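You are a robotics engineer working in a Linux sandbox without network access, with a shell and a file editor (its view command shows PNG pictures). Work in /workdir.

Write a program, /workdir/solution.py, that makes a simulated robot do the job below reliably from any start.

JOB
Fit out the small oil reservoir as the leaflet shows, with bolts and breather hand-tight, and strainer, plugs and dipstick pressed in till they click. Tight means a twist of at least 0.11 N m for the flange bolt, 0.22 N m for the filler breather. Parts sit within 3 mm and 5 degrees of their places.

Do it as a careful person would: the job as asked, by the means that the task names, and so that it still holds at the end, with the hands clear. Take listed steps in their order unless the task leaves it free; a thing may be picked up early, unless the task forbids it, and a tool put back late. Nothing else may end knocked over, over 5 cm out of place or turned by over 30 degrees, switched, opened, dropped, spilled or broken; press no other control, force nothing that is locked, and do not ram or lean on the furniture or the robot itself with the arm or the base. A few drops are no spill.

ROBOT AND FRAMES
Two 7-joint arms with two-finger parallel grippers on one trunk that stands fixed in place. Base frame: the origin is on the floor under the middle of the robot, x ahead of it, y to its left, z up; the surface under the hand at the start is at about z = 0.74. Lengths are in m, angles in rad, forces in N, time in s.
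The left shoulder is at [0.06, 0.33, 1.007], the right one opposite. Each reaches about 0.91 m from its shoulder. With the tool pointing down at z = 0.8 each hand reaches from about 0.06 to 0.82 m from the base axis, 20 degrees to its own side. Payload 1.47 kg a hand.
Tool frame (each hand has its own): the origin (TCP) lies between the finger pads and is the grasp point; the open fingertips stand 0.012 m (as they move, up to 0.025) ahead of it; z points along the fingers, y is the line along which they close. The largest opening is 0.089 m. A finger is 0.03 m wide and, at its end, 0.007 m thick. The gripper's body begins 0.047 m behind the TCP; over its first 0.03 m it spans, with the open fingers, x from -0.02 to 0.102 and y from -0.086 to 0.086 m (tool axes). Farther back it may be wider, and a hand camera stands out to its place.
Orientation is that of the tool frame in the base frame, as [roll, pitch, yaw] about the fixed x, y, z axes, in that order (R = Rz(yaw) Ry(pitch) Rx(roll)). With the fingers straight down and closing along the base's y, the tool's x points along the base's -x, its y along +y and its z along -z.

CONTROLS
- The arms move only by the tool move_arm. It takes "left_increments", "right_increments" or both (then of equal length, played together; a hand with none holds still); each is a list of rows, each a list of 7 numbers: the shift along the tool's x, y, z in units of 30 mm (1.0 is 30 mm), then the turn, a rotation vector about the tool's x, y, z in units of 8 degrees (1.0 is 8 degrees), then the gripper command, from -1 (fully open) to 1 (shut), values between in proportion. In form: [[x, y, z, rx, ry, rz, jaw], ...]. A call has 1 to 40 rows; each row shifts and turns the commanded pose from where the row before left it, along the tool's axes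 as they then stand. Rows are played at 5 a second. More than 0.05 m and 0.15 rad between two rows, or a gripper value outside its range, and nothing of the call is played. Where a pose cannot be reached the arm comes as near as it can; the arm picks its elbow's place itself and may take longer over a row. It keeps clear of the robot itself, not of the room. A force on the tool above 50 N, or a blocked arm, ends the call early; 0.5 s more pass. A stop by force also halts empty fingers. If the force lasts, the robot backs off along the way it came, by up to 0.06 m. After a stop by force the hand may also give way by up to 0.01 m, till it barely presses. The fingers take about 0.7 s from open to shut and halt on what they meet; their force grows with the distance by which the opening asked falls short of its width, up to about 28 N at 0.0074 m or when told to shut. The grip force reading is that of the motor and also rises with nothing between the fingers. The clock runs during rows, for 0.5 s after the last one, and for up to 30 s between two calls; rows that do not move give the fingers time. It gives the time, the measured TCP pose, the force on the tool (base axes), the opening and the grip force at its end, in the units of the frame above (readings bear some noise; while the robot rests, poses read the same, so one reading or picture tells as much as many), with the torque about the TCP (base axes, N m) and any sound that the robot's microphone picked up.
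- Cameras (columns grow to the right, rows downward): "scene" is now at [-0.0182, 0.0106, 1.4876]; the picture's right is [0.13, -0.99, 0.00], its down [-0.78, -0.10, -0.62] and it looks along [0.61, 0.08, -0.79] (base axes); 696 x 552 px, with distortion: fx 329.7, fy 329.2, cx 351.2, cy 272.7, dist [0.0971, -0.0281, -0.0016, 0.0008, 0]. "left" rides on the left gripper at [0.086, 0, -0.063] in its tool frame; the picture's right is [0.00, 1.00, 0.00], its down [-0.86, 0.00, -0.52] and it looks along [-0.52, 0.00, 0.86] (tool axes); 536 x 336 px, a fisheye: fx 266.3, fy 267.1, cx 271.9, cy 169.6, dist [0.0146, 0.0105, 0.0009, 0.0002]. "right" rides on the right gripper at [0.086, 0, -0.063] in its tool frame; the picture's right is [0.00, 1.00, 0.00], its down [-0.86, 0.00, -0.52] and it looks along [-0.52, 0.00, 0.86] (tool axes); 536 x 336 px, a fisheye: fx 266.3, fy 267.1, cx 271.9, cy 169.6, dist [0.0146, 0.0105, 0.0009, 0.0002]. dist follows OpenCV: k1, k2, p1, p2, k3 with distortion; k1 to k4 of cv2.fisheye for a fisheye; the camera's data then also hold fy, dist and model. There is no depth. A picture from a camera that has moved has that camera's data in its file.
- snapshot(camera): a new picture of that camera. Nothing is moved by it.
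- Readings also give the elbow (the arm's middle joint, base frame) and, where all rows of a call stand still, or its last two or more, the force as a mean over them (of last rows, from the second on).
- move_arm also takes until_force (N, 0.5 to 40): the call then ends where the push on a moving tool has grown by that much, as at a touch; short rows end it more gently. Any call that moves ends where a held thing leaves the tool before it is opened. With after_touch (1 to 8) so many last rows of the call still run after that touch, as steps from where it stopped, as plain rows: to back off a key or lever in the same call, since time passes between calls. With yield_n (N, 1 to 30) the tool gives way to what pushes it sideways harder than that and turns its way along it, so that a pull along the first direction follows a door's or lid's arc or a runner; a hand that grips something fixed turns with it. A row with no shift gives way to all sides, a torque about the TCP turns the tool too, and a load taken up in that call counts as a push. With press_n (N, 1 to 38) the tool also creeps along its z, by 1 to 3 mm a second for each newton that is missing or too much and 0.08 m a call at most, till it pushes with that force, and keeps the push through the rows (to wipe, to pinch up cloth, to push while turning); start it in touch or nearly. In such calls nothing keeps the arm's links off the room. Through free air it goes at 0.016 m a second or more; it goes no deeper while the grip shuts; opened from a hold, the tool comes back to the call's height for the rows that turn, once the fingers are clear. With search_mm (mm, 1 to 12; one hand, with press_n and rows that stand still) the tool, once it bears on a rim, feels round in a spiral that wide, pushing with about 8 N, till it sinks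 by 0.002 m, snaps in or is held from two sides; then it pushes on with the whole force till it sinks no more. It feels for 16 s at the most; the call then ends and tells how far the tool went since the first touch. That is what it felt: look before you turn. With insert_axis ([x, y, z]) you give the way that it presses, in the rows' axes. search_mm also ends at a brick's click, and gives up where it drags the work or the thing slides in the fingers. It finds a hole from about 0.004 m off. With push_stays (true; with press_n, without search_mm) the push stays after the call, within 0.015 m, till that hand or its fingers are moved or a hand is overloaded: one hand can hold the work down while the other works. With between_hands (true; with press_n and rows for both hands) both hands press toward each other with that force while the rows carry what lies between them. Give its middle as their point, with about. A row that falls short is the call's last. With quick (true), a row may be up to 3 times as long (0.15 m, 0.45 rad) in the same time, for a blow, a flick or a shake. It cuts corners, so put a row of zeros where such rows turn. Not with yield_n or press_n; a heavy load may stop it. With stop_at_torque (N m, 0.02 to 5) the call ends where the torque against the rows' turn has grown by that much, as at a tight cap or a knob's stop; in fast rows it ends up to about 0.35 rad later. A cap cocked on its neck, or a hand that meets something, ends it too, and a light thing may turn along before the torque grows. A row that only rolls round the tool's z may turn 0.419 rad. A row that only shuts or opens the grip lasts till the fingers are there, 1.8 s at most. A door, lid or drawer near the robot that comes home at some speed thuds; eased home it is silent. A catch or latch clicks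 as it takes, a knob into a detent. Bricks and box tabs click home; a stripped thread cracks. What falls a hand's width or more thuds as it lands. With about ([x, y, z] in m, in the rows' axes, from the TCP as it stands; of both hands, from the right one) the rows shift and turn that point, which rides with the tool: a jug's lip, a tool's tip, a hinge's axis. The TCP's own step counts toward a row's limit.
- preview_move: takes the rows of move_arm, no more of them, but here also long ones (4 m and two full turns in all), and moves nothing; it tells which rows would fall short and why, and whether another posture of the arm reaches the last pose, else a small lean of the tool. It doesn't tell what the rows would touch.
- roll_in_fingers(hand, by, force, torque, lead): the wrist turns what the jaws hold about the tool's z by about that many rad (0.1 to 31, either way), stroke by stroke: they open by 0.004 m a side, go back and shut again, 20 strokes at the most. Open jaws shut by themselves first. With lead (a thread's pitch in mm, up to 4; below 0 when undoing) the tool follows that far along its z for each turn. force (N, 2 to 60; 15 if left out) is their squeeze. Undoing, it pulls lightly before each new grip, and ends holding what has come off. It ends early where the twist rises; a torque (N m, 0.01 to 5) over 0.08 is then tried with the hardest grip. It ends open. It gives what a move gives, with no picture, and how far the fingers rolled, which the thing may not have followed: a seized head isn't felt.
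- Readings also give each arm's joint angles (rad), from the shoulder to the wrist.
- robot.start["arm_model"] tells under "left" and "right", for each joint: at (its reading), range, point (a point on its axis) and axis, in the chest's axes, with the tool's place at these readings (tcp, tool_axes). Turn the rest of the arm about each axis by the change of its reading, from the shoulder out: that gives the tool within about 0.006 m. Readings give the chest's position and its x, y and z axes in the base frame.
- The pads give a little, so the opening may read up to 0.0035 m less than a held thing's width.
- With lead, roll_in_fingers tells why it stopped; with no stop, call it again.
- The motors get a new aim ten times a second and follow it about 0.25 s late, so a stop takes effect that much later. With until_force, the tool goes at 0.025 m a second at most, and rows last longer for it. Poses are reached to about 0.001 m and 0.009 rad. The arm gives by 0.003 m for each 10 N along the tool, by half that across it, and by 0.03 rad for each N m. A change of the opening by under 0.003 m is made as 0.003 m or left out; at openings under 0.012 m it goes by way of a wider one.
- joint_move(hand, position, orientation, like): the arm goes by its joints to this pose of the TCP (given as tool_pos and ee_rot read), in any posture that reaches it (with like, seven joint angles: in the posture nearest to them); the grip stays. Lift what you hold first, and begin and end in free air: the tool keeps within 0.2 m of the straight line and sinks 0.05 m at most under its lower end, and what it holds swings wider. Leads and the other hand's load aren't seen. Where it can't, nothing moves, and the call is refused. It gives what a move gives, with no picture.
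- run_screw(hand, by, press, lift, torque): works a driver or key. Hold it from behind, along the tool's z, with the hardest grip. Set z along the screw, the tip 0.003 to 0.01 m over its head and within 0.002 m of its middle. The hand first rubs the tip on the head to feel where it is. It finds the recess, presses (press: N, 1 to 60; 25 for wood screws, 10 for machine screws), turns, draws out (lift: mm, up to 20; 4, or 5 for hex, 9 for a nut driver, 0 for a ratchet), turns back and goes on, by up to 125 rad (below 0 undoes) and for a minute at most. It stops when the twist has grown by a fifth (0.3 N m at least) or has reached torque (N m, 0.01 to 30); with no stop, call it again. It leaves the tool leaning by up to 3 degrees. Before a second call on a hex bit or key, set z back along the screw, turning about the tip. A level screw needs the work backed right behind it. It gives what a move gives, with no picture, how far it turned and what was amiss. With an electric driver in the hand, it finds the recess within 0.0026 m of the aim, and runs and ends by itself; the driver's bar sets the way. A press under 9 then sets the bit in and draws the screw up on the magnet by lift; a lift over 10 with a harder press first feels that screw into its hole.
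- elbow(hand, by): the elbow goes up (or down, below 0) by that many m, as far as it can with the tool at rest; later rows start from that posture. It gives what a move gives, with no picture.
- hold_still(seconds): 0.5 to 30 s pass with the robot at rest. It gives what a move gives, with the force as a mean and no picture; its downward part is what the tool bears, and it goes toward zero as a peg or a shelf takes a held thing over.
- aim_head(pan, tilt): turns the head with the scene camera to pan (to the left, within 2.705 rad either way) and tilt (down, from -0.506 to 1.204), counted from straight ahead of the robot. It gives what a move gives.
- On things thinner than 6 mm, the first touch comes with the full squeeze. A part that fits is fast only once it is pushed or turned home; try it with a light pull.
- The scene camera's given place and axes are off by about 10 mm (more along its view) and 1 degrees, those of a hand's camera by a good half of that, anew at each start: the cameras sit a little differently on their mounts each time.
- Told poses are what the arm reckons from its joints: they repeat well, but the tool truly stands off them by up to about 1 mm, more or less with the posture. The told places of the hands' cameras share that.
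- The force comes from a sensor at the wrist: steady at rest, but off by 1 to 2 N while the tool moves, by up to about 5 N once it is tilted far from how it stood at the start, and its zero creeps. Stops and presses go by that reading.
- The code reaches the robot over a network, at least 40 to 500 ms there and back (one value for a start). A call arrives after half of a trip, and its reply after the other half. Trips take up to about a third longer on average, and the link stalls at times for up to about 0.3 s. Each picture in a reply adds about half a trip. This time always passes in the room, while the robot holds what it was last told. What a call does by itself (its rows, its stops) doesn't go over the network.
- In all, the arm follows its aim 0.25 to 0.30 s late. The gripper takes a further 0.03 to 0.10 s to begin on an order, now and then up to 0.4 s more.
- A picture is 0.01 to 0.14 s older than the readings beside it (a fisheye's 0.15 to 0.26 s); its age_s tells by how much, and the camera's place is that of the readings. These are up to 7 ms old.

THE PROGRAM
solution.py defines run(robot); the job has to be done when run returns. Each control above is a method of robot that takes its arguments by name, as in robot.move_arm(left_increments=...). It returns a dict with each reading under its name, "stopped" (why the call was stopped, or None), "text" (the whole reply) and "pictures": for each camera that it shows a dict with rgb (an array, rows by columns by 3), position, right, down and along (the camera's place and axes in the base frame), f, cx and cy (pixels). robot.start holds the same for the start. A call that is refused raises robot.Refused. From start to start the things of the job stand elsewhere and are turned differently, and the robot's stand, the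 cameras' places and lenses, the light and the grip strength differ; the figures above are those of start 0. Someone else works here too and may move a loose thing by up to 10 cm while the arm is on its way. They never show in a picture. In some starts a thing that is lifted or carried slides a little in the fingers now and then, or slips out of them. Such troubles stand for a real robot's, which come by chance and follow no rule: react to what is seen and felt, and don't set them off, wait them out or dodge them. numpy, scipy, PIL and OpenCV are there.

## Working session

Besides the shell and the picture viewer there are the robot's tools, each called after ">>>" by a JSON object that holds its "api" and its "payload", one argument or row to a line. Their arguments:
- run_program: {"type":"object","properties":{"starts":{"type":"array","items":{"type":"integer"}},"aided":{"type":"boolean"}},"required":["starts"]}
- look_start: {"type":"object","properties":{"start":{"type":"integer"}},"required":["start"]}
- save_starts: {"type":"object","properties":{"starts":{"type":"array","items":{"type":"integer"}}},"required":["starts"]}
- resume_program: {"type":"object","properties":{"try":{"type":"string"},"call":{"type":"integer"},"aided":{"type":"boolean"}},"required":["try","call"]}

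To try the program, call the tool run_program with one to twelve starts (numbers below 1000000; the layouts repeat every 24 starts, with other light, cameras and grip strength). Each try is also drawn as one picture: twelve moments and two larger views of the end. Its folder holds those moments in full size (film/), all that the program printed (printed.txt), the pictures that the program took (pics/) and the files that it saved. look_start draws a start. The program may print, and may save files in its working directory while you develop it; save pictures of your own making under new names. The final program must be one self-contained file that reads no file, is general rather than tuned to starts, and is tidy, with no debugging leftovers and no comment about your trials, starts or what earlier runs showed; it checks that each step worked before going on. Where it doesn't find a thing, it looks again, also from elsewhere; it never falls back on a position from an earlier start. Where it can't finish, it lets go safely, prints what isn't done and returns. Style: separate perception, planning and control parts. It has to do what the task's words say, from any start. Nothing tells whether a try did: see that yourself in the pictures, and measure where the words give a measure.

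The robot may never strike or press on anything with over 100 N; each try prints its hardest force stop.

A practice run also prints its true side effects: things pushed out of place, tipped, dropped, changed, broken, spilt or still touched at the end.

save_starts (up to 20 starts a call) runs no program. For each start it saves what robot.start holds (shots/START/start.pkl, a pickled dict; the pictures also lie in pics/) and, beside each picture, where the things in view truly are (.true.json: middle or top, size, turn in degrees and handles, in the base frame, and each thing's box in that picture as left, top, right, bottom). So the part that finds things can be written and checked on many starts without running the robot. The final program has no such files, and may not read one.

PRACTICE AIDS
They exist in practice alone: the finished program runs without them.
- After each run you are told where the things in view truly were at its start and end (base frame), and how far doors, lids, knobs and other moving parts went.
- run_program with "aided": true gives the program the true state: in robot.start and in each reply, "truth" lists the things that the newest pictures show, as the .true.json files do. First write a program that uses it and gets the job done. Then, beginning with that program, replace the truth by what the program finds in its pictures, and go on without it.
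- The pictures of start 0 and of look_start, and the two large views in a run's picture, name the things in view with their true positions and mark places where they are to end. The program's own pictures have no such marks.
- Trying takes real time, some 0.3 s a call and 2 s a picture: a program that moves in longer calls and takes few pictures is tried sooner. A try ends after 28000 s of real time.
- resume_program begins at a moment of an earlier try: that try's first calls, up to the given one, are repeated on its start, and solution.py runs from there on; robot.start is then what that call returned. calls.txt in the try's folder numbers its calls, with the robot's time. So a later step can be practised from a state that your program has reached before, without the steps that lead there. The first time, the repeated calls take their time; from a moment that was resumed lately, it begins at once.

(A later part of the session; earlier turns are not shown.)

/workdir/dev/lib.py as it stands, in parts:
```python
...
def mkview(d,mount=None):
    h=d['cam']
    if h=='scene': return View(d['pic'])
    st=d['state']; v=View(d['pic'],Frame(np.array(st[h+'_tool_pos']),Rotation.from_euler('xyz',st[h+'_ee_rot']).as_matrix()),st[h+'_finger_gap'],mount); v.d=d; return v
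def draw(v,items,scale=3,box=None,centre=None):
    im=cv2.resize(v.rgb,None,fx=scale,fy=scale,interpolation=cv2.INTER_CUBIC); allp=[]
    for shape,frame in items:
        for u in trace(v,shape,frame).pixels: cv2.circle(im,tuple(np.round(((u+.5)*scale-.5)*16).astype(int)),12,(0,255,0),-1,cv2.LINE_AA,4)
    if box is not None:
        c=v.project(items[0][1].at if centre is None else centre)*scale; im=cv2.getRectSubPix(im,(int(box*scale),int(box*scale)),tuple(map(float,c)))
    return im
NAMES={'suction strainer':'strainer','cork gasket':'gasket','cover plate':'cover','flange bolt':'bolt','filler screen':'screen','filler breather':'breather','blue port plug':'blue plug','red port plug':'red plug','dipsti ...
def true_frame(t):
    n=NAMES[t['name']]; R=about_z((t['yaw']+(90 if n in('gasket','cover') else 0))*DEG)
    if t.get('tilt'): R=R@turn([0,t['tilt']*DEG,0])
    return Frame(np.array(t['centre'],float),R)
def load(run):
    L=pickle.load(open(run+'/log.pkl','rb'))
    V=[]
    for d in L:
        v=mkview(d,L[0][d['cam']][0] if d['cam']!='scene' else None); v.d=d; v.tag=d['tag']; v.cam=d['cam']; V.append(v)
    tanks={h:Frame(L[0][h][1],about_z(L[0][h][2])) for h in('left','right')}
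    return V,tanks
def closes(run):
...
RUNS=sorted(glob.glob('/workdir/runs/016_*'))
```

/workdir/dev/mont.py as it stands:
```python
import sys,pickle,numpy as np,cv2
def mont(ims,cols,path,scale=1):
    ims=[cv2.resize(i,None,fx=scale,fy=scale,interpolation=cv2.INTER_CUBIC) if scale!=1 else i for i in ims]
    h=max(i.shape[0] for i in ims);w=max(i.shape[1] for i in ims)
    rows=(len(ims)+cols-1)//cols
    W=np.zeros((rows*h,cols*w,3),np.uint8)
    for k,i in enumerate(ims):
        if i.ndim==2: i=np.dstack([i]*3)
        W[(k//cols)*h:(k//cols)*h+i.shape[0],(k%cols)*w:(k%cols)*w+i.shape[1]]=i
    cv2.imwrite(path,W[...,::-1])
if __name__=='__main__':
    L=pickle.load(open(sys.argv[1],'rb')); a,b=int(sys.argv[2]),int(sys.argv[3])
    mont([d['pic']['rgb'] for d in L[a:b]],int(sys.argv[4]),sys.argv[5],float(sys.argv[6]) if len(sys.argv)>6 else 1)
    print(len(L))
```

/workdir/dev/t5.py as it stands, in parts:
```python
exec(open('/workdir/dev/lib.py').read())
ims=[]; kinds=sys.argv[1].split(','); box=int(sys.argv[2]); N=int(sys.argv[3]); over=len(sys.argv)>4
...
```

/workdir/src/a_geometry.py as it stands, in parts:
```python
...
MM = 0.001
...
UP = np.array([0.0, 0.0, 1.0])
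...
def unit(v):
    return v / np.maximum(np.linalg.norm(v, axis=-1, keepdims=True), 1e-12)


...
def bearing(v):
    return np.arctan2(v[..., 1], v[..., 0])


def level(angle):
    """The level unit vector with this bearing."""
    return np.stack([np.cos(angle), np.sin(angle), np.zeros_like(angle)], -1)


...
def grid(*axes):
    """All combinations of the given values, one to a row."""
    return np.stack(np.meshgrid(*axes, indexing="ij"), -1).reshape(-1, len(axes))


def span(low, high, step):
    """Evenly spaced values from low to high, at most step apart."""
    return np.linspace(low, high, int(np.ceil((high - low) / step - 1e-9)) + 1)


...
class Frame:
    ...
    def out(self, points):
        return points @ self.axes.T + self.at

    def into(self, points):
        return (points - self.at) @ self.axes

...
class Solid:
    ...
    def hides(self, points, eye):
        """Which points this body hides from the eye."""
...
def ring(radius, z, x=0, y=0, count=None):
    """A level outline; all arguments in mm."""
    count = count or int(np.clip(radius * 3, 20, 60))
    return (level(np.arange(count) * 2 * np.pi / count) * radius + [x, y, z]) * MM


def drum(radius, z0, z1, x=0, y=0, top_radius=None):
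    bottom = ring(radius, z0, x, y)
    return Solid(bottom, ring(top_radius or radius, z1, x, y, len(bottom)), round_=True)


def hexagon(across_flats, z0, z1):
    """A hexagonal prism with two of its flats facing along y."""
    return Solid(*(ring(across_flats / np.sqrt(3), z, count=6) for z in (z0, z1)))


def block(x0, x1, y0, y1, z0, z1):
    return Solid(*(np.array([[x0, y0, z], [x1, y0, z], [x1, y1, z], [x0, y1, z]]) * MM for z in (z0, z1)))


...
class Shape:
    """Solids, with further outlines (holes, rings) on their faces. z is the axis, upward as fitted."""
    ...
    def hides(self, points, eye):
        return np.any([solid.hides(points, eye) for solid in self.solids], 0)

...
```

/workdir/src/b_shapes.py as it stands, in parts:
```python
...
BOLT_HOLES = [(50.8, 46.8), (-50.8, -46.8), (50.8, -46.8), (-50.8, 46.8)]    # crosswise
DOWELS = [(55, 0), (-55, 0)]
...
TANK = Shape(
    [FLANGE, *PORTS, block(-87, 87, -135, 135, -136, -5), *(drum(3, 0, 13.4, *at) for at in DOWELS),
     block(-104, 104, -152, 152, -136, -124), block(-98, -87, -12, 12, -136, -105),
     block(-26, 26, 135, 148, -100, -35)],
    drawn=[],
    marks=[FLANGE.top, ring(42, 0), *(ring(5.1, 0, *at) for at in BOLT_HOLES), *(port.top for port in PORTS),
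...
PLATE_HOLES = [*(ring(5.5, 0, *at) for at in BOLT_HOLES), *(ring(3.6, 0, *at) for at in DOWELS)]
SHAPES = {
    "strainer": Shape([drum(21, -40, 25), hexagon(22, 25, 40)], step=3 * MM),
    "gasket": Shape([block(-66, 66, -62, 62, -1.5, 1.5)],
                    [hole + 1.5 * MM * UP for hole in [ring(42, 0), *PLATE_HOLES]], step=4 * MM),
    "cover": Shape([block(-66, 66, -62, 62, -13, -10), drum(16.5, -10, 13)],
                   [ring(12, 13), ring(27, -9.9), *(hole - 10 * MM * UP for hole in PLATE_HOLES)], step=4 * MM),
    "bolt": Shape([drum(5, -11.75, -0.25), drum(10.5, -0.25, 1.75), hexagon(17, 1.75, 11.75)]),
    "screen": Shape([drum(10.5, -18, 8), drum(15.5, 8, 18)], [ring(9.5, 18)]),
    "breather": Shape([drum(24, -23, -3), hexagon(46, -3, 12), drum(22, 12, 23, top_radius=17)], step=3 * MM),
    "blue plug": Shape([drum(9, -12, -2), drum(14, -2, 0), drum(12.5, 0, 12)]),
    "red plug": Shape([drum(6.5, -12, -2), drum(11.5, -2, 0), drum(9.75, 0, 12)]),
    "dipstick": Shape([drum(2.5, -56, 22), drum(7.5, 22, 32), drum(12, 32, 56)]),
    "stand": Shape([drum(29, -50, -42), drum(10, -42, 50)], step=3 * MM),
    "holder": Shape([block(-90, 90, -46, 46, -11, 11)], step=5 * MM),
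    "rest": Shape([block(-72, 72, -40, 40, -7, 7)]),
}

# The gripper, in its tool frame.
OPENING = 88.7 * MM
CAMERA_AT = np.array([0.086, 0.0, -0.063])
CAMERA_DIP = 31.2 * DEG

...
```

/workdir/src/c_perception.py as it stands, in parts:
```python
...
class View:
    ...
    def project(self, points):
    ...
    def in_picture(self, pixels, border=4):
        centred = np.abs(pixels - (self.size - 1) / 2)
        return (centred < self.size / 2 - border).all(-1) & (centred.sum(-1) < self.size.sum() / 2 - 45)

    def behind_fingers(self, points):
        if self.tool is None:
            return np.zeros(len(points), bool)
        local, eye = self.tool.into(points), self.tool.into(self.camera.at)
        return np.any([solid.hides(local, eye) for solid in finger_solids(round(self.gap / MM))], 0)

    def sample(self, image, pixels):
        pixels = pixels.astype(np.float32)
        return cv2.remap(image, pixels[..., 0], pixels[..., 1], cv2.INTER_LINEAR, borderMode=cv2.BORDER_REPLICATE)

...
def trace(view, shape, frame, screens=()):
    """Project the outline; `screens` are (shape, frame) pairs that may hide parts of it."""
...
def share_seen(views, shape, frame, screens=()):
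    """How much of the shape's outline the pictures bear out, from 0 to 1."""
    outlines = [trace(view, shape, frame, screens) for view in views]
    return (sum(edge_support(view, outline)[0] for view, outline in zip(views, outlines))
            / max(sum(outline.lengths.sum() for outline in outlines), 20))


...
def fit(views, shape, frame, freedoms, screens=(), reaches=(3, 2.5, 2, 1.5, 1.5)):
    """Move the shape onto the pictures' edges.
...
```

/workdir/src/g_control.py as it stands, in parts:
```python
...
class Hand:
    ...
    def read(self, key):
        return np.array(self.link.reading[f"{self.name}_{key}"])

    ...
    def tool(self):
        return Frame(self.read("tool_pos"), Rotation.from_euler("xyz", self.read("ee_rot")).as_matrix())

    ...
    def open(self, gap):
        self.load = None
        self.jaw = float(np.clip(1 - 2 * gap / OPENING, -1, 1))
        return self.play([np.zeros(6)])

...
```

View /workdir/tmp/m.png

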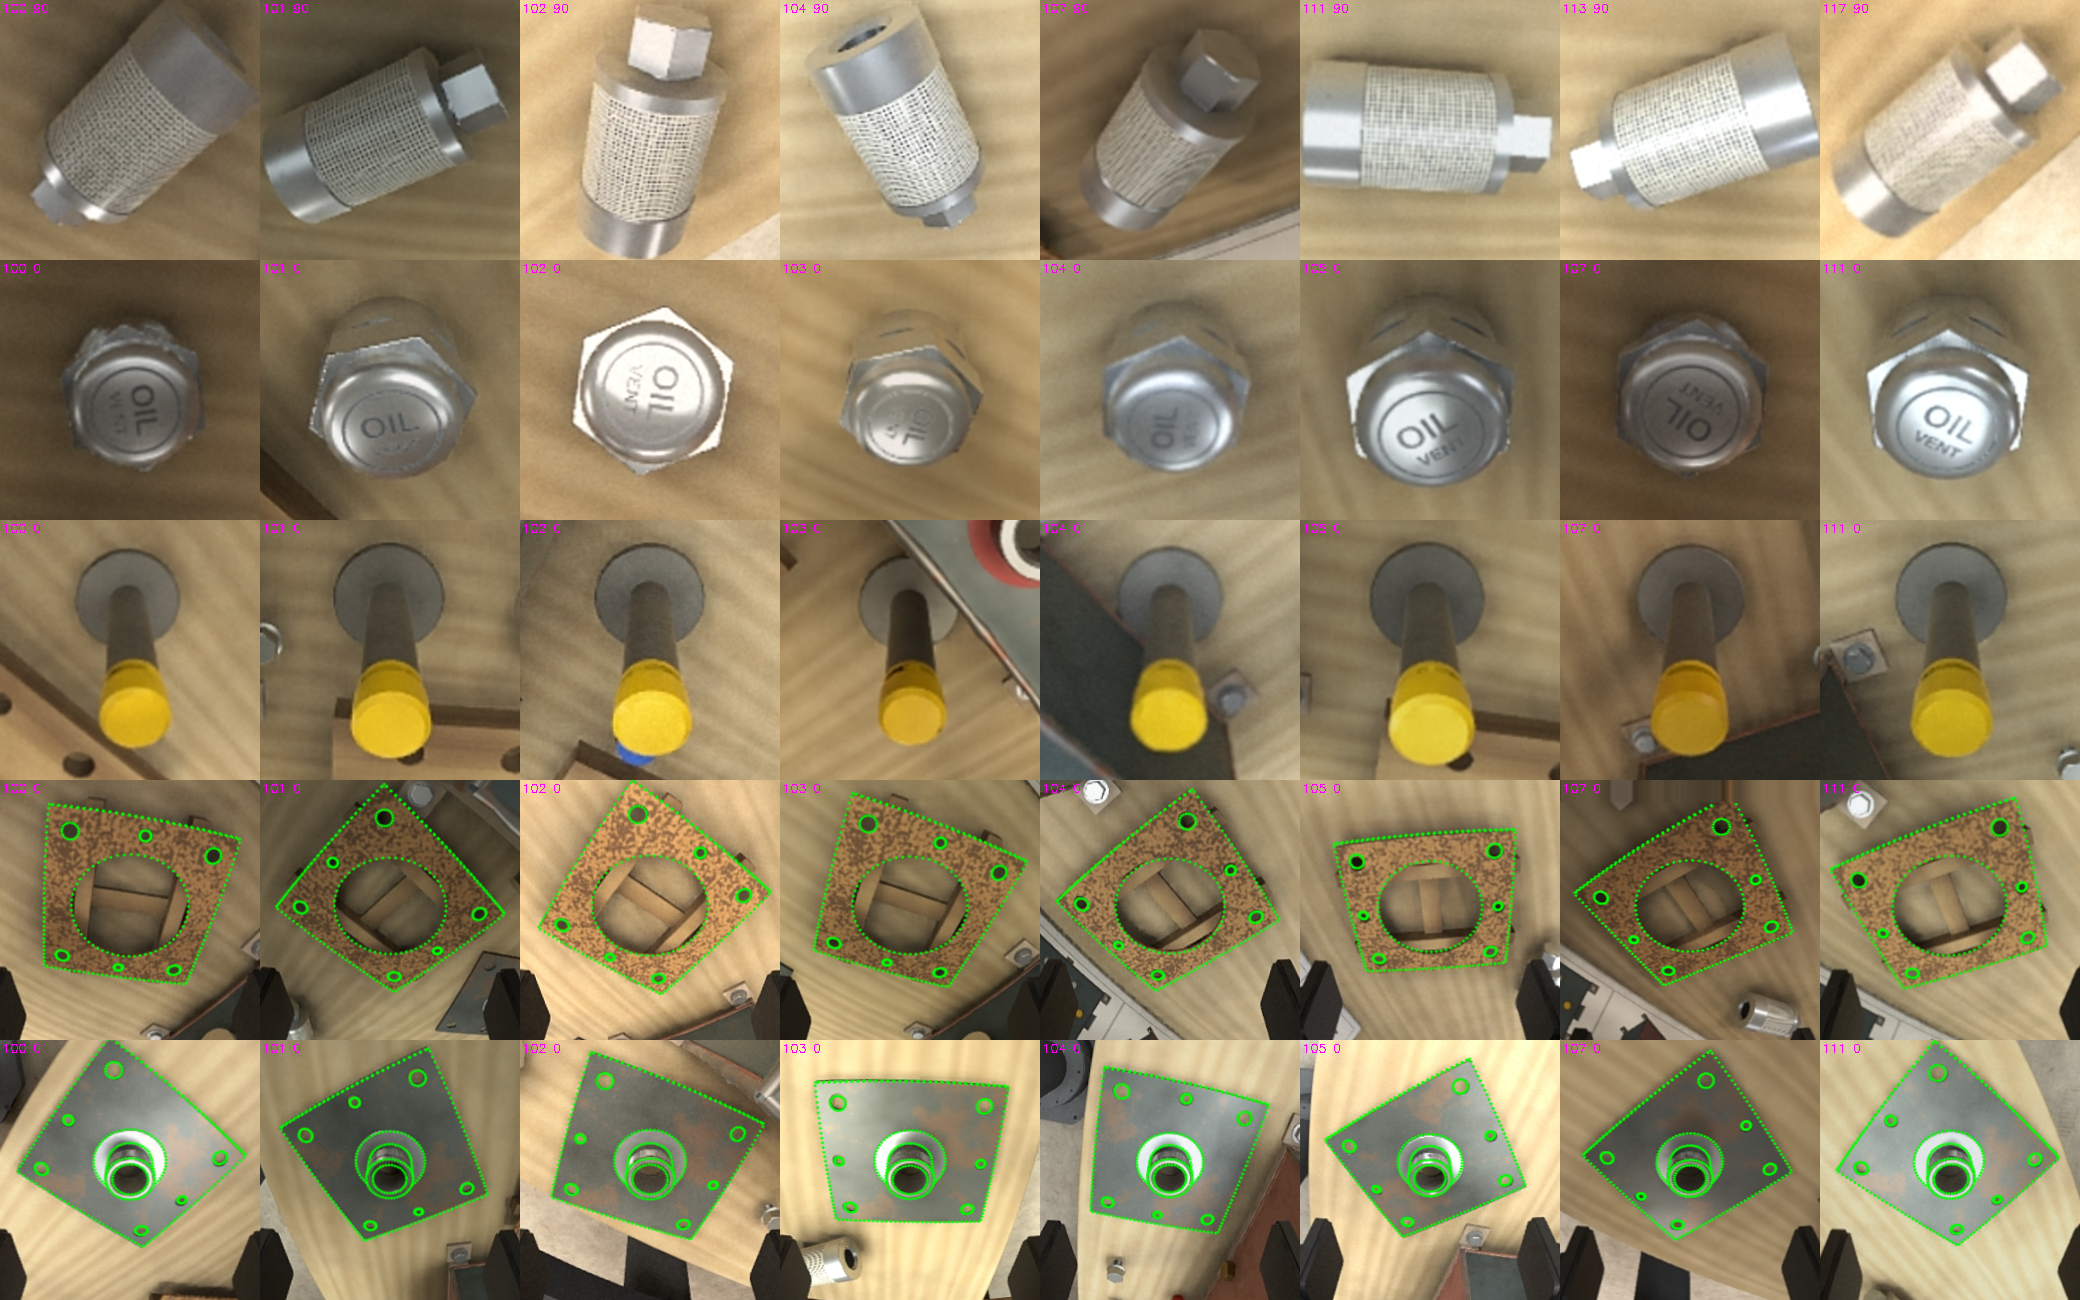

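```bash
cd /workdir && cat > dev/t6.py <<'EOF'
exec(open('/workdir/dev/lib.py').read())
# (r,z) maps of ring evidence for each round part
D={}
for run in RUNS:
    V,tanks=load(run)
    for n,t,vs,tank in closes(run):
        D.setdefault(n,[]).append((t,vs))
        if n=='dipstick': D.setdefault('stand',[]).append(({**t,'centre':[*t['centre'][:2],.79]},vs))
ims=[]
for n,R,H in(('bolt',14,15),('red plug',15,15),('blue plug',17,15),('screen',19,21),('breather',30,27),('strainer',25,44),('dipstick',15,60),('stand',32,55)):
    rs=span(1,R,.25); zs=span(-H,H,.25); acc=np.zeros((len(zs),len(rs))); cnt=0
    print(n,D[n][0][0]['size'])
    for t,vs in D[n]:
        f=true_frame(t)
        if n not in('stand','breather'): f=fit(vs,SHAPES[n],f,np.diag([.0005,.0005,.0002,0,0,0]))
        for v in vs:
            eye=f.into(v.camera.at); b=bearing(eye)
            gx,gy=(cv2.Sobel(v.image,-1,*o,scale=1/8) for o in((1,0),(0,1)))
            for a in b+span(-1.7,1.7,.2):
                P=rs[None,:,None]*level(np.array(a))+zs[:,None,None]*UP
                u=v.project(f.out(P*MM)); d=unit(v.project(f.out(P*MM+1e-5*level(np.array(a+np.pi/2))))-u)
                g=np.sqrt(((v.sample(gx,u)*d[...,1:]-v.sample(gy,u)*d[...,:1])**2).mean(2)); acc+=g/(g+.05); cnt+=1
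    acc/=cnt; k=min(900/len(zs),5); im=cv2.applyColorMap(np.uint8(np.clip((acc-acc.min())/(acc.max()-acc.min()),0,1)**2*255)[::-1].copy(),cv2.COLORMAP_TURBO)[...,::-1]
    ims.append(cv2.resize(im,None,fx=k,fy=k))
    pk=(acc==ndimage.maximum_filter(acc,7)); I=np.argwhere(pk); I=I[np.argsort(-acc[pk])][:9]
    print('   ',[(float(rs[j]),float(zs[i]),round(float(acc[i,j]),2)) for i,j in I])
h=max(i.shape[0] for i in ims); cv2.imwrite('tmp/m.png',np.hstack([np.pad(i,((0,h-i.shape[0]),(0,8),(0,0))) for i in ims])[...,::-1])
EOF
python3 dev/t6.py; grep -h -m3 -o "{'name': 'bolt holder[^}]*}" -r /dev/null; python3 - <<'EOF'
exec(open('/workdir/dev/lib.py').read())
seen={}
for run in RUNS:
    L=pickle.load(open(run+'/log.pkl','rb'))
    for d in L:
        for t in d['truth']:
            if t['name']=='leaflet': seen[run]=t
            elif t['name'] not in NAMES or t['name'] in('bolt holder','gasket rest','dipstick stand'): seen[t['name']]=t
for k,t in seen.items(): print(k[-12:],t)
EOF
```

```text
bolt [0.021, 0.021, 0.024]
    [(8.5, 11.0, 0.61), (10.5, 1.5, 0.6), (8.75, 3.5, 0.56), (3.25, -12.75, 0.55), (5.75, -8.25, 0.54), (7.5, -4.25, 0.54), (1.25, -10.5, 0.5), (1.0, -2.0, 0.46), (4.0, 15.0, 0.09)]
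red plug [0.023, 0.023, 0.024]
    [(11.25, -1.25, 0.73), (9.5, 11.5, 0.64), (5.75, -13.0, 0.58), (1.0, -3.75, 0.41), (2.5, -1.75, 0.4), (15.0, -3.0, 0.32), (1.5, 14.5, 0.11), (2.75, 13.5, 0.11)]
blue plug [0.028, 0.028, 0.024]
    [(13.75, -1.25, 0.73), (12.25, 12.0, 0.62), (9.0, -12.75, 0.56), (7.75, 2.5, 0.4), (1.0, -9.0, 0.39), (3.75, -4.5, 0.38), (1.0, 1.0, 0.16), (2.75, 11.75, 0.12), (6.5, 14.0, 0.11)]
screen [0.031, 0.031, 0.036]
    [(10.0, 18.5, 0.65), (15.5, 18.25, 0.6), (15.5, 11.75, 0.57), (10.0, -17.5, 0.51), (1.0, -7.5, 0.4), (10.0, 8.0, 0.38), (9.5, 7.0, 0.38), (6.5, 1.75, 0.37), (1.0, -17.0, 0.35)]
breather [0.053, 0.048, 0.046]
    [(17.25, 18.25, 0.56), (17.75, 20.0, 0.56), (22.75, 12.0, 0.48), (21.0, 13.0, 0.47), (18.75, 7.5, 0.46), (13.25, 17.75, 0.45), (14.0, 22.25, 0.45), (14.75, 8.0, 0.44), (1.0, -3.5, 0.42)]
strainer [0.042, 0.042, 0.08]
    [(20.0, -21.75, 0.48), (20.5, -39.5, 0.46), (10.5, 40.0, 0.44), (20.75, 23.25, 0.43), (2.75, 19.75, 0.43), (1.5, 19.75, 0.43), (21.0, 18.25, 0.42), (11.75, 24.75, 0.41), (8.5, 23.75, 0.39)]
dipstick [0.024, 0.024, 0.112]
    [(10.75, 33.25, 0.7), (12.0, 54.5, 0.65), (6.25, 22.0, 0.62), (5.5, 20.0, 0.61), (4.5, 18.25, 0.61), (3.75, 16.75, 0.61), (10.25, -60.0, 0.55), (11.5, 59.25, 0.5), (1.0, 35.25, 0.48)]
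stand [0.024, 0.024, 0.112]
    [(11.0, 52.0, 0.7), (10.5, 49.0, 0.7), (5.75, 38.25, 0.62), (4.0, 34.5, 0.62), (6.75, 40.25, 0.62), (5.0, 36.25, 0.62), (9.75, -45.25, 0.56), (29.5, -49.25, 0.56), (28.75, -39.5, 0.53)]
pstick stand {'name': 'dipstick stand', 'centre': [0.637, -0.174, 0.79], 'size': [0.058, 0.058, 0.1], 'yaw': -112.0, 'tilt': 0, 'foot_top_z': [0.74, 0.84]}
gasket rest {'name': 'gasket rest', 'centre': [0.732, 0.246, 0.747], 'size': [0.08, 0.144, 0.014], 'yaw': -86.0, 'tilt': 0, 'foot_top_z': [0.74, 0.754]}
016_start100 {'name': 'leaflet', 'centre': [0.889, 0.233, 0.873], 'size': [0.42, 0.193, 0.265], 'yaw': -90.0, 'tilt': 0, 'foot_top_z': [0.74, 1.005]}
bolt holder {'name': 'bolt holder', 'centre': [0.5, -0.305, 0.751], 'size': [0.18, 0.092, 0.022], 'yaw': -90.0, 'tilt': 0, 'foot_top_z': [0.74, 0.762]}
016_start101 {'name': 'leaflet', 'centre': [0.915, 0.269, 0.873], 'size': [0.42, 0.193, 0.265], 'yaw': -84.0, 'tilt': 0, 'foot_top_z': [0.74, 1.005]}
016_start102 {'name': 'leaflet', 'centre': [0.881, 0.545, 0.873], 'size': [0.42, 0.193, 0.265], 'yaw': -102.0, 'tilt': 0, 'foot_top_z': [0.74, 1.005]}
016_start103 {'name': 'leaflet', 'centre': [0.896, 0.295, 0.873], 'size': [0.42, 0.193, 0.265], 'yaw': -94.0, 'tilt': 0, 'foot_top_z': [0.74, 1.005]}
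 button head {'name': 'red button head', 'centre': [0.565, 0.959, 0.752], 'size': [0.04, 0.04, 0.024], 'yaw': -90.0, 'tilt': 0, 'foot_top_z': [0.74, 0.764]}
blue relay {'name': 'blue relay', 'centre': [0.646, 0.966, 0.772], 'size': [0.022, 0.028, 0.044], 'yaw': -90.0, 'tilt': 0, 'foot_top_z': [0.75, 0.794]}
016_start104 {'name': 'leaflet', 'centre': [0.87, 0.343, 0.873], 'size': [0.42, 0.193, 0.265], 'yaw': -94.0, 'tilt': 0, 'foot_top_z': [0.74, 1.005]}
016_start105 {'name': 'leaflet', 'centre': [0.847, 0.375, 0.873], 'size': [0.42, 0.193, 0.265], 'yaw': -89.0, 'tilt': 0, 'foot_top_z': [0.74, 1.005]}
016_start107 {'name': 'leaflet', 'centre': [0.982, 0.328, 0.873], 'size': [0.42, 0.193, 0.265], 'yaw': -87.0, 'tilt': 0, 'foot_top_z': [0.74, 1.005]}
016_start111 {'name': 'leaflet', 'centre': [0.892, 0.24, 0.873], 'size': [0.42, 0.193, 0.265], 'yaw': -90.0, 'tilt': 0, 'foot_top_z': [0.74, 1.005]}
016_start113 {'name': 'leaflet', 'centre': [0.924, 0.233, 0.873], 'size': [0.42, 0.193, 0.265], 'yaw': -84.0, 'tilt': 0, 'foot_top_z': [0.74, 1.005]}
016_start117 {'name': 'leaflet', 'centre': [0.91, 0.365, 0.873], 'size': [0.42, 0.193, 0.265], 'yaw': -75.0, 'tilt': 0, 'foot_top_z': [0.74, 1.005]}
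016_start119 {'name': 'leaflet', 'centre': [0.946, 0.291, 0.873], 'size': [0.42, 0.193, 0.265], 'yaw': -95.0, 'tilt': 0, 'foot_top_z': [0.74, 1.005]}
/016_start99 {'name': 'leaflet', 'centre': [0.948, 0.338, 0.873], 'size': [0.42, 0.193, 0.265], 'yaw': -97.0, 'tilt': 0, 'foot_top_z': [0.74, 1.005]}
```

View /workdir/tmp/m.png

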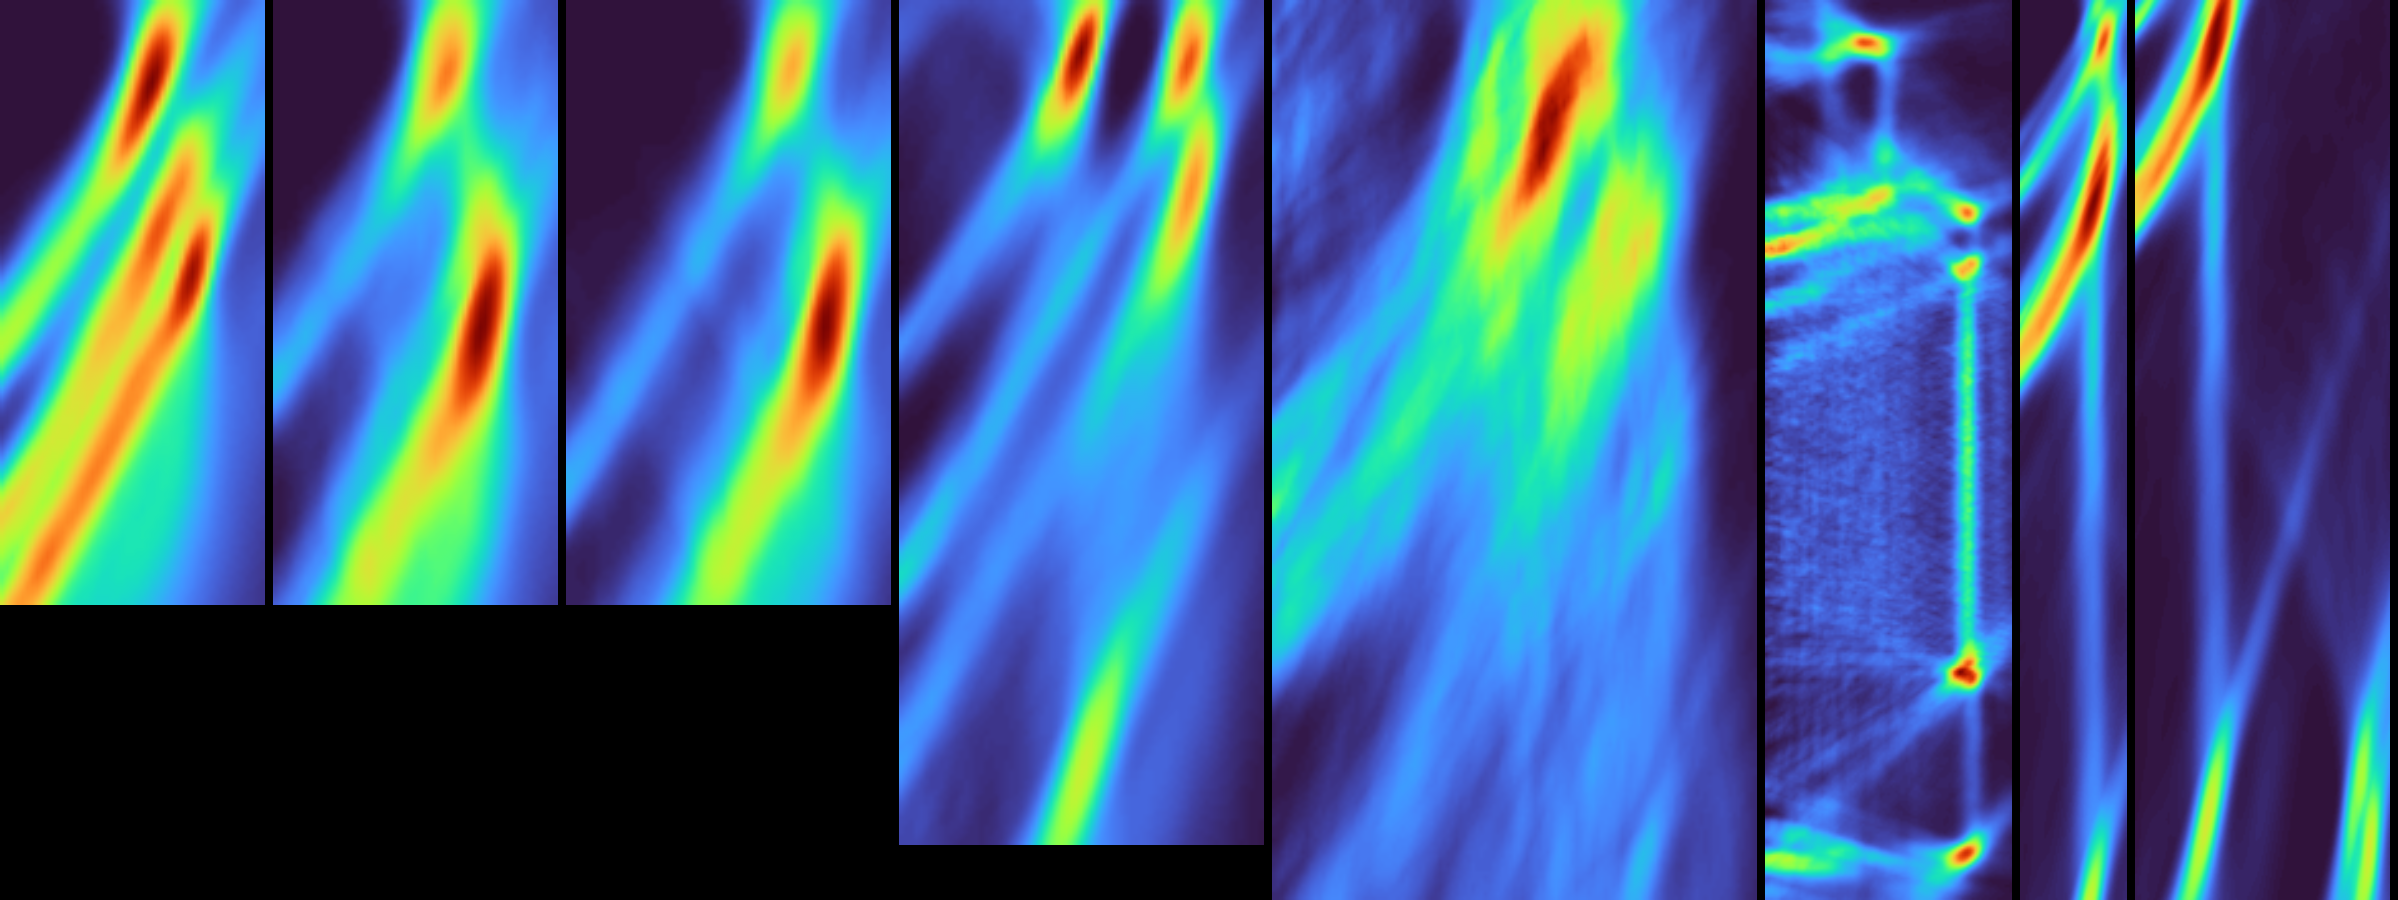

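```bash
cd /workdir && cat > dev/t7.py <<'EOF'
exec(open('/workdir/dev/lib.py').read())
D={}
for run in RUNS:
    for n,t,vs,tank in closes(run): D.setdefault(n,[]).append((t,vs))
M={
'bolt':(lambda a,b,c,d,e,f,g:Shape([drum(a,-12,b,top_radius=c),drum(c,b,d),drum(10.5,d,e),hexagon(f,e,g)]),[3.2,-8,5,0,2,17,12]),
'red plug':(lambda a,b,c,d,e,f:Shape([drum(a,-12,b,top_radius=f),drum(c,b,d),drum(e,d,12)]),[6,-2,11.4,0,9.75,6.5]),
'blue plug':(lambda a,b,c,d,e,f:Shape([drum(a,-12,b,top_radius=f),drum(c,b,d),drum(e,d,12)]),[8.7,-2,13.9,0,12.25,9]),
'screen':(lambda a,b,c:Shape([drum(a,-18,b),drum(15.5,b,18)],[ring(c,18)]),[10,12,10]),
'breather':(lambda a,b,c,d,e,f,g:Shape([drum(24,-23,a),hexagon(b,a,c),drum(d,c,e),drum(d,e,23,top_radius=f)],[ring(g,23)]),[-3,46,12,22,19,18,14]),
'strainer':(lambda a,b,c,d,e,f:Shape([drum(21,-40,a),drum(b,a,c),drum(21,c,d),hexagon(e,d,40)],[ring(f,-40)]),[-22,20.3,18,23.5,22,9]),
'cover':(lambda a,b,c,d,e,f,g:Shape([block(-66,66,-62,62,-13,a),drum(b,a,c),drum(d,c,13)],[ring(e,13),*(ring(f,a,*at) for at in BOLT_HOLES),*(ring(g,a,*at) for at in DOWELS)],step=4*MM),[-10,27,-8.5,16.5,12,5.5,3.6]),
'dipstick':(lambda a,b,c,d,e,f,g:Shape([drum(29,-68,a),drum(b,a,32),drum(c,32,d),drum(e,d,f,top_radius=12),drum(12,f,56,top_radius=g)]),[-58,10,11,36,10,52,11]),
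}
def score(shape,I):
    s=0
    for f,vs in I:
        for v in vs:
            o=trace(v,shape,f); b=np.round(bearing(o.normals)*8/np.pi).astype(int)%8
            e=ndimage.map_coordinates(v.edges,[b,o.pixels[:,1],o.pixels[:,0]],order=1); s+=o.lengths@(e-.35)
    return s/len(I)
for n in sys.argv[1].split(','):
    mk,p=M[n]; p=np.array(p,float); data=D[n] if n!='bolt' else D[n][::3]+[x for x in D[n] if x[0]['tilt']]*3
    for step in (1,.5,.25):
        I=[(fit(vs,mk(*p),true_frame(t),np.diag([.0005,.0005,.0003,0,0,.02 if n!='strainer' else 0])),vs) for t,vs in data]; best=score(mk(*p),I)
        for it in range(3):
            ch=0
            for k in range(len(p)):
                for s in(step,-step):
                    q=p.copy(); q[k]+=s; sc=score(mk(*q),I)
                    if sc>best: best,p,ch=sc,q,1; break
            if not ch: break
    print(n,p,round(best),'share',np.round(np.percentile([share_seen(vs,mk(*p),f) for f,vs in I],[0,50]),2),'dz',np.round(np.mean([f.at[2]-t['centre'][2] for (f,_),(t,_) in zip(I,data)])*1e3,2),flush=True)
EOF
(python3 dev/t7.py "bolt,red plug,blue plug,screen" & python3 dev/t7.py "breather,strainer,cover,dipstick"; wait)
```

```text
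breather [-2.25 45.25 13.   20.5  20.25 18.   14.  ] 279 share [0.36 0.46] dz -0.08
strainer [-22.    20.3   18.    23.5   21.75  12.  ] 177 share [0.44 0.45] dz -0.37/workdir/src/a_geometry.py:162: RuntimeWarning: invalid value encountered in scalar divide
  r_eye = r_low + (r_high - r_low) * (eye[2] - low[2]) / (high[2] - low[2])
/workdir/src/a_geometry.py:193: RuntimeWarning: invalid value encountered in cast
  counts = np.maximum(1, np.round(lengths / step)).astype(int)
Traceback (most recent call last):
  File "/workdir/dev/t7.py", line 30, in <module>
    q=p.copy(); q[k]+=s; sc=score(mk(*q),I)
                            ~~~~~^^^^^^^^^^
  File "/workdir/dev/t7.py", line 19, in score
    o=trace(v,shape,f); b=np.round(bearing(o.normals)*8/np.pi).astype(int)%8
  File "/workdir/src/c_perception.py", line 82, in trace
    points, directions, lengths = shape.outline(frame.into(view.camera.at))
                                  ~~~~~~~~~~~~~^^^^^^^^^^^^^^^^^^^^^^^^^^^^
  File "/workdir/src/a_geometry.py", line 220, in outline
    extra = sample_lines(*(np.vstack(ends) for ends in zip(*flanks)), self.step)
  File "/workdir/src/a_geometry.py", line 194, in sample_lines
    line = np.repeat(np.arange(len(starts)), counts)
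ValueError: repeats may not contain negative values.
/workdir/src/a_geometry.py:162: RuntimeWarning: invalid value encountered in scalar divide
  r_eye = r_low + (r_high - r_low) * (eye[2] - low[2]) / (high[2] - low[2])
/workdir/src/a_geometry.py:193: RuntimeWarning: invalid value encountered in cast
  counts = np.maximum(1, np.round(lengths / step)).astype(int)
Traceback (most recent call last):
  File "/workdir/dev/t7.py", line 30, in <module>
    q=p.copy(); q[k]+=s; sc=score(mk(*q),I)
                            ~~~~~^^^^^^^^^^
  File "/workdir/dev/t7.py", line 19, in score
    o=trace(v,shape,f); b=np.round(bearing(o.normals)*8/np.pi).astype(int)%8
  File "/workdir/src/c_perception.py", line 82, in trace
    points, directions, lengths = shape.outline(frame.into(view.camera.at))
                                  ~~~~~~~~~~~~~^^^^^^^^^^^^^^^^^^^^^^^^^^^^
  File "/workdir/src/a_geometry.py", line 220, in outline
    extra = sample_lines(*(np.vstack(ends) for ends in zip(*flanks)), self.step)
  File "/workdir/src/a_geometry.py", line 194, in sample_lines
    line = np.repeat(np.arange(len(starts)), counts)
ValueError: repeats may not contain negative values.
```

```bash
cd /workdir && python3 - <<'EOF'
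exec(open('/workdir/dev/lib.py').read())
L=pickle.load(open('runs/010_start2/log.pkl','rb'))
print([(i,d.get('tag')) for i,d in enumerate(L)]); print(L[0].keys())
EOF
```

```text
[(0, 'pre'), (1, 'held'), (2, 'over'), (3, 'down'), (4, 'done'), (5, 'pre'), (6, 'held'), (7, 'over'), (8, 'down'), (9, 'done'), (10, 'pre'), (11, 'held'), (12, 'over'), (13, 'down'), (14, 'done'), (15, 'pre'), (16, 'held'), (17, 'over'), (18, 'down'), (19, 'let go'), (20, 'done'), (21, 'pre'), (22, 'held'), (23, 'over'), (24, 'down'), (25, 'done'), (26, 'pre'), (27, 'held'), (28, 'over'), (29, 'down'), (30, ''), (31, 'done'), (32, 'pre'), (33, 'held'), (34, 'over'), (35, 'down'), (36, 'done'), (37, 'pre'), (38, 'held'), (39, 'over'), (40, 'down'), (41, 'done'), (42, 'pre'), (43, 'held'), (44, 'over'), (45, 'down'), (46, 'done')]
dict_keys(['pic', 'cam', 'tag', 'truth', 'state', 'n'])
```

```bash
cd /workdir && python3 - <<'EOF'
p='src/b_shapes.py'; s=open(p).read()
a=s.index('SHAPES = {'); b=s.index('# The gripper, in its')
s=s[:a]+'''SHAPES = {
    "strainer": Shape([drum(21, -40, -22), drum(20.3, -22, 18), drum(21, 18, 23.5), hexagon(22, 23.5, 40)],
                      [ring(10, -40)], step=3 * MM),
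    "gasket": Shape([block(-66, 66, -62, 62, -1.5, 1.5)],
                    [hole + 1.5 * MM * UP for hole in [ring(42, 0), *PLATE_HOLES]], step=4 * MM),
    "cover": Shape([block(-66, 66, -62, 62, -13, -10), drum(16.5, -10, 13)],
                   [ring(12, 13), ring(27, -9), *(hole - 10 * MM * UP for hole in PLATE_HOLES)], step=4 * MM),
    "bolt": Shape([drum(3.3, -11.75, -8, top_radius=5), drum(5, -8, -0.25), drum(10.5, -0.25, 1.75),
                   hexagon(17, 1.75, 11.75)]),
    "screen": Shape([drum(10, -18, 12), drum(15.5, 12, 18)], [ring(10, 18)]),
    "breather": Shape([drum(24, -23, -2.3), hexagon(45.6, -2.3, 13), drum(21, 13, 19), drum(21, 19, 23, top_radius=18)],
                      [ring(14, 23)], step=3 * MM),
    "blue plug": Shape([drum(9.2, -12, -2), drum(13.8, -2, 0), drum(12.2, 0, 12)]),
    "red plug": Shape([drum(6.5, -12, -2), drum(11.3, -2, 0), drum(9.7, 0, 12)]),
    "dipstick": Shape([drum(2.5, -56, 22), drum(7.5, 22, 32), drum(11, 32, 36), drum(10, 36, 52), drum(12, 52, 56)]),
    "stand": Shape([drum(29, -50, -40), drum(10.5, -40, 50)], step=3 * MM),
    "holder": Shape([block(-90, 90, -46, 46, -11, 11)], step=5 * MM),
    "rest": Shape([block(-72, 72, 26, 40, -7, 7), block(-72, 72, -40, -26, -7, 7), block(-9, 9, -26, 26, -7, -3)]),
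}

'''+s[b:]
open(p,'w').write(s)
EOF
cat > dev/t8.py <<'EOF'
exec(open('/workdir/dev/lib.py').read())
L=pickle.load(open('runs/010_start2/log.pkl','rb')); m=np.array([-0.003,0.0027,0.0028,0.0055,-0.0098,0]); ims=[]
for i,d in enumerate(L):
    if d['tag']=='held' and i not in(6,11) or i in (37,38,39,43,44,45):
        v=mkview(d,m); T=[t for t in d['truth'] if t['name'] in NAMES]
        if not T: continue
        t=min(T,key=lambda t:np.linalg.norm(t['centre']-v.tool.at)); f=true_frame(t); n=NAMES[t['name']]; print(i,n,t['centre'],t['tilt'],v.tool.into(f.at),v.gap)
        c=v.tool.out(np.array([0,0,.02]))
        ims+=[draw(v,[(SHAPES[n],f)],2.6,150,c)]
mont(ims,5,'tmp/m.png')
EOF
python3 dev/t8.py
```

```text
1 bolt [0.456, -0.403, 0.932] 1 [0.0012 0.0003 0.028 ] 0.017
16 bolt [0.419, 0.037, 0.882] 0 [0.0698 0.089  0.0778] 0.0
22 screen [0.639, -0.13, 0.946] 1 [0.0008 0.0004 0.0334] 0.0304
27 breather [0.299, 0.02, 0.977] 0 [-0.0008  0.0003  0.0239] 0.0533
33 blue plug [0.463, -0.488, 0.974] 1 [0.0002 0.0002 0.0258] 0.0245
37 red plug [0.614, -0.064, 0.752] 0 [-0.0004 -0.0001  0.0779] 0.0403
38 red plug [0.614, -0.063, 0.974] 1 [0.0002 0.0002 0.0257] 0.0195
39 red plug [0.426, -0.113, 0.9] 0 [-0.0007 -0.0001  0.0257] 0.0195
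43 dipstick [0.476, -0.174, 0.973] 0 [-0.0006  0.0009  0.0667] 0.0239
44 dipstick [0.47, 0.065, 0.956] 38 [-0.0297 -0.0001  0.0574] 0.0239
45 dipstick [0.47, 0.064, 0.929] 42 [-0.0316 -0.0003  0.0555] 0.0239
```

View /workdir/tmp/m.png

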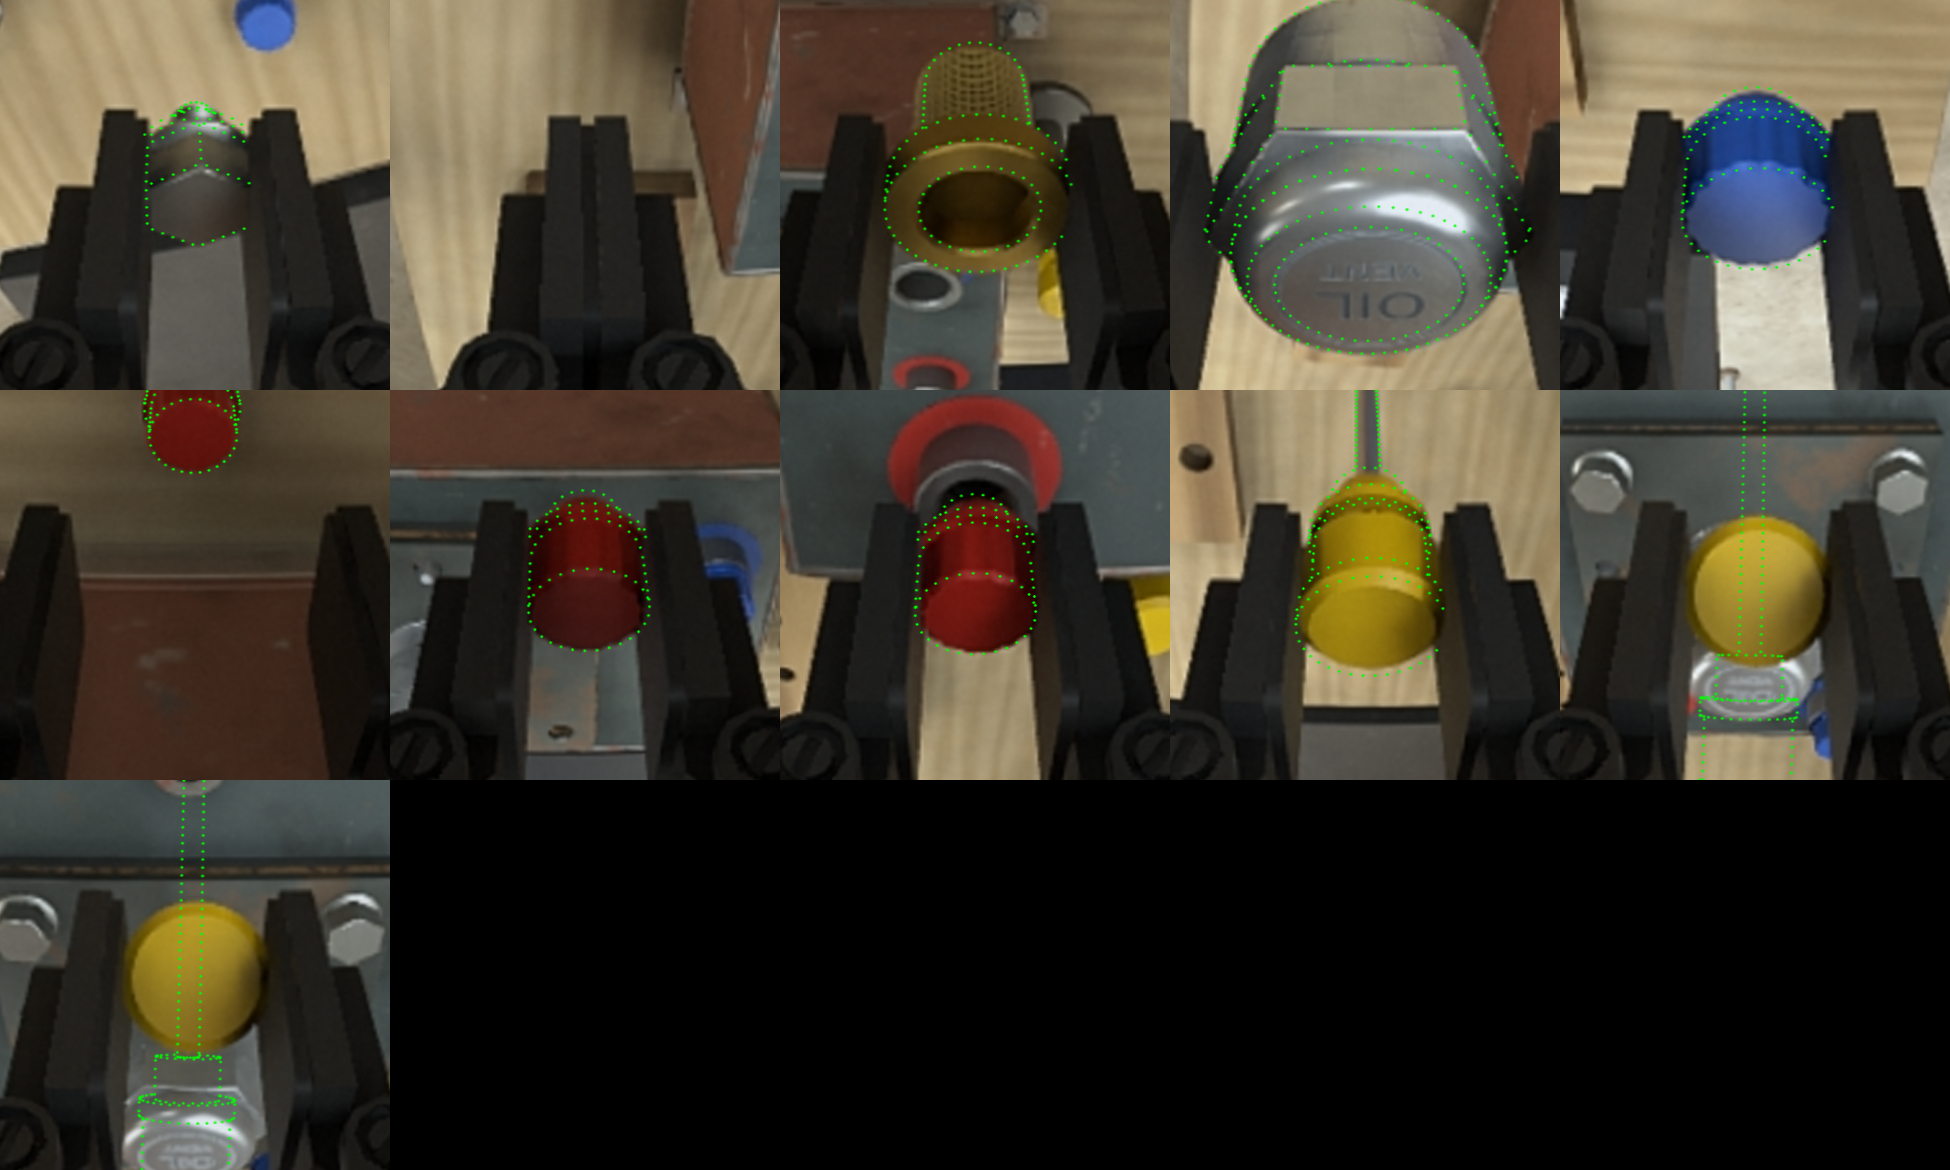

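```bash
cd /workdir && python3 - <<'EOF'
p='src/b_shapes.py'; s=open(p).read()
s=s.replace('''drum(11, 32, 36), drum(10, 36, 52), drum(12, 52, 56)]),''','''drum(11, 32, 35), drum(10, 35, 50),
                       drum(12, 50, 54.5), drum(12, 54.5, 56, top_radius=10.7)]),''')
open(p,'w').write(s)
EOF
cat > dev/t9.py <<'EOF'
exec(open('/workdir/dev/lib.py').read())
import warnings; warnings.simplefilter('ignore')
ims=[]
for run in RUNS[int(sys.argv[1]):int(sys.argv[2])]:
    V,tanks=load(run); tank=tanks['right']; st=.002
    xs,ys=span(.36,-.3,st) if 0 else span(-.3,.36,st)[::-1],span(-.62,.62,st)[::-1]
    P=tank.out(grid(xs,ys,[-.136+.012])); S=[]; Wt=[]
    for v in V:
        if v.tag in('survey','tank'):
            u=v.project(P); ok=v.in_picture(u)&~v.behind_fingers(P)&~TANK.hides(tank.into(P),tank.into(v.camera.at))
            d=P-v.camera.at; r=np.linalg.norm(d,axis=1); w=ok*(-d[:,2]/r)**2/r**2
            im=v.sample(np.log(v.rgb.astype(np.float32)+8),u.reshape(len(xs),len(ys),2)); ok=ok.reshape(im.shape[:2]); w=w.reshape(ok.shape)
            ref=np.median(im[w>np.percentile(w[ok],50)],0); im=im-ref; S.append(im); Wt.append(w)
    S=np.array(S); Wt=np.array(Wt)**2; m=(S*Wt[...,None]).sum(0)/(Wt.sum(0)[...,None]+1e-9)
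    c=m-m.mean(2,keepdims=True)
    ims+=[np.uint8(np.clip(128*np.exp(m),0,255)),np.uint8(np.clip(128+c*400,0,255))]
mont(ims,4,'tmp/m.png',.85)
EOF
time python3 dev/t9.py 0 8
```

```text
real	1m41.978s
user	3m5.161s
sys	0m11.450s
```

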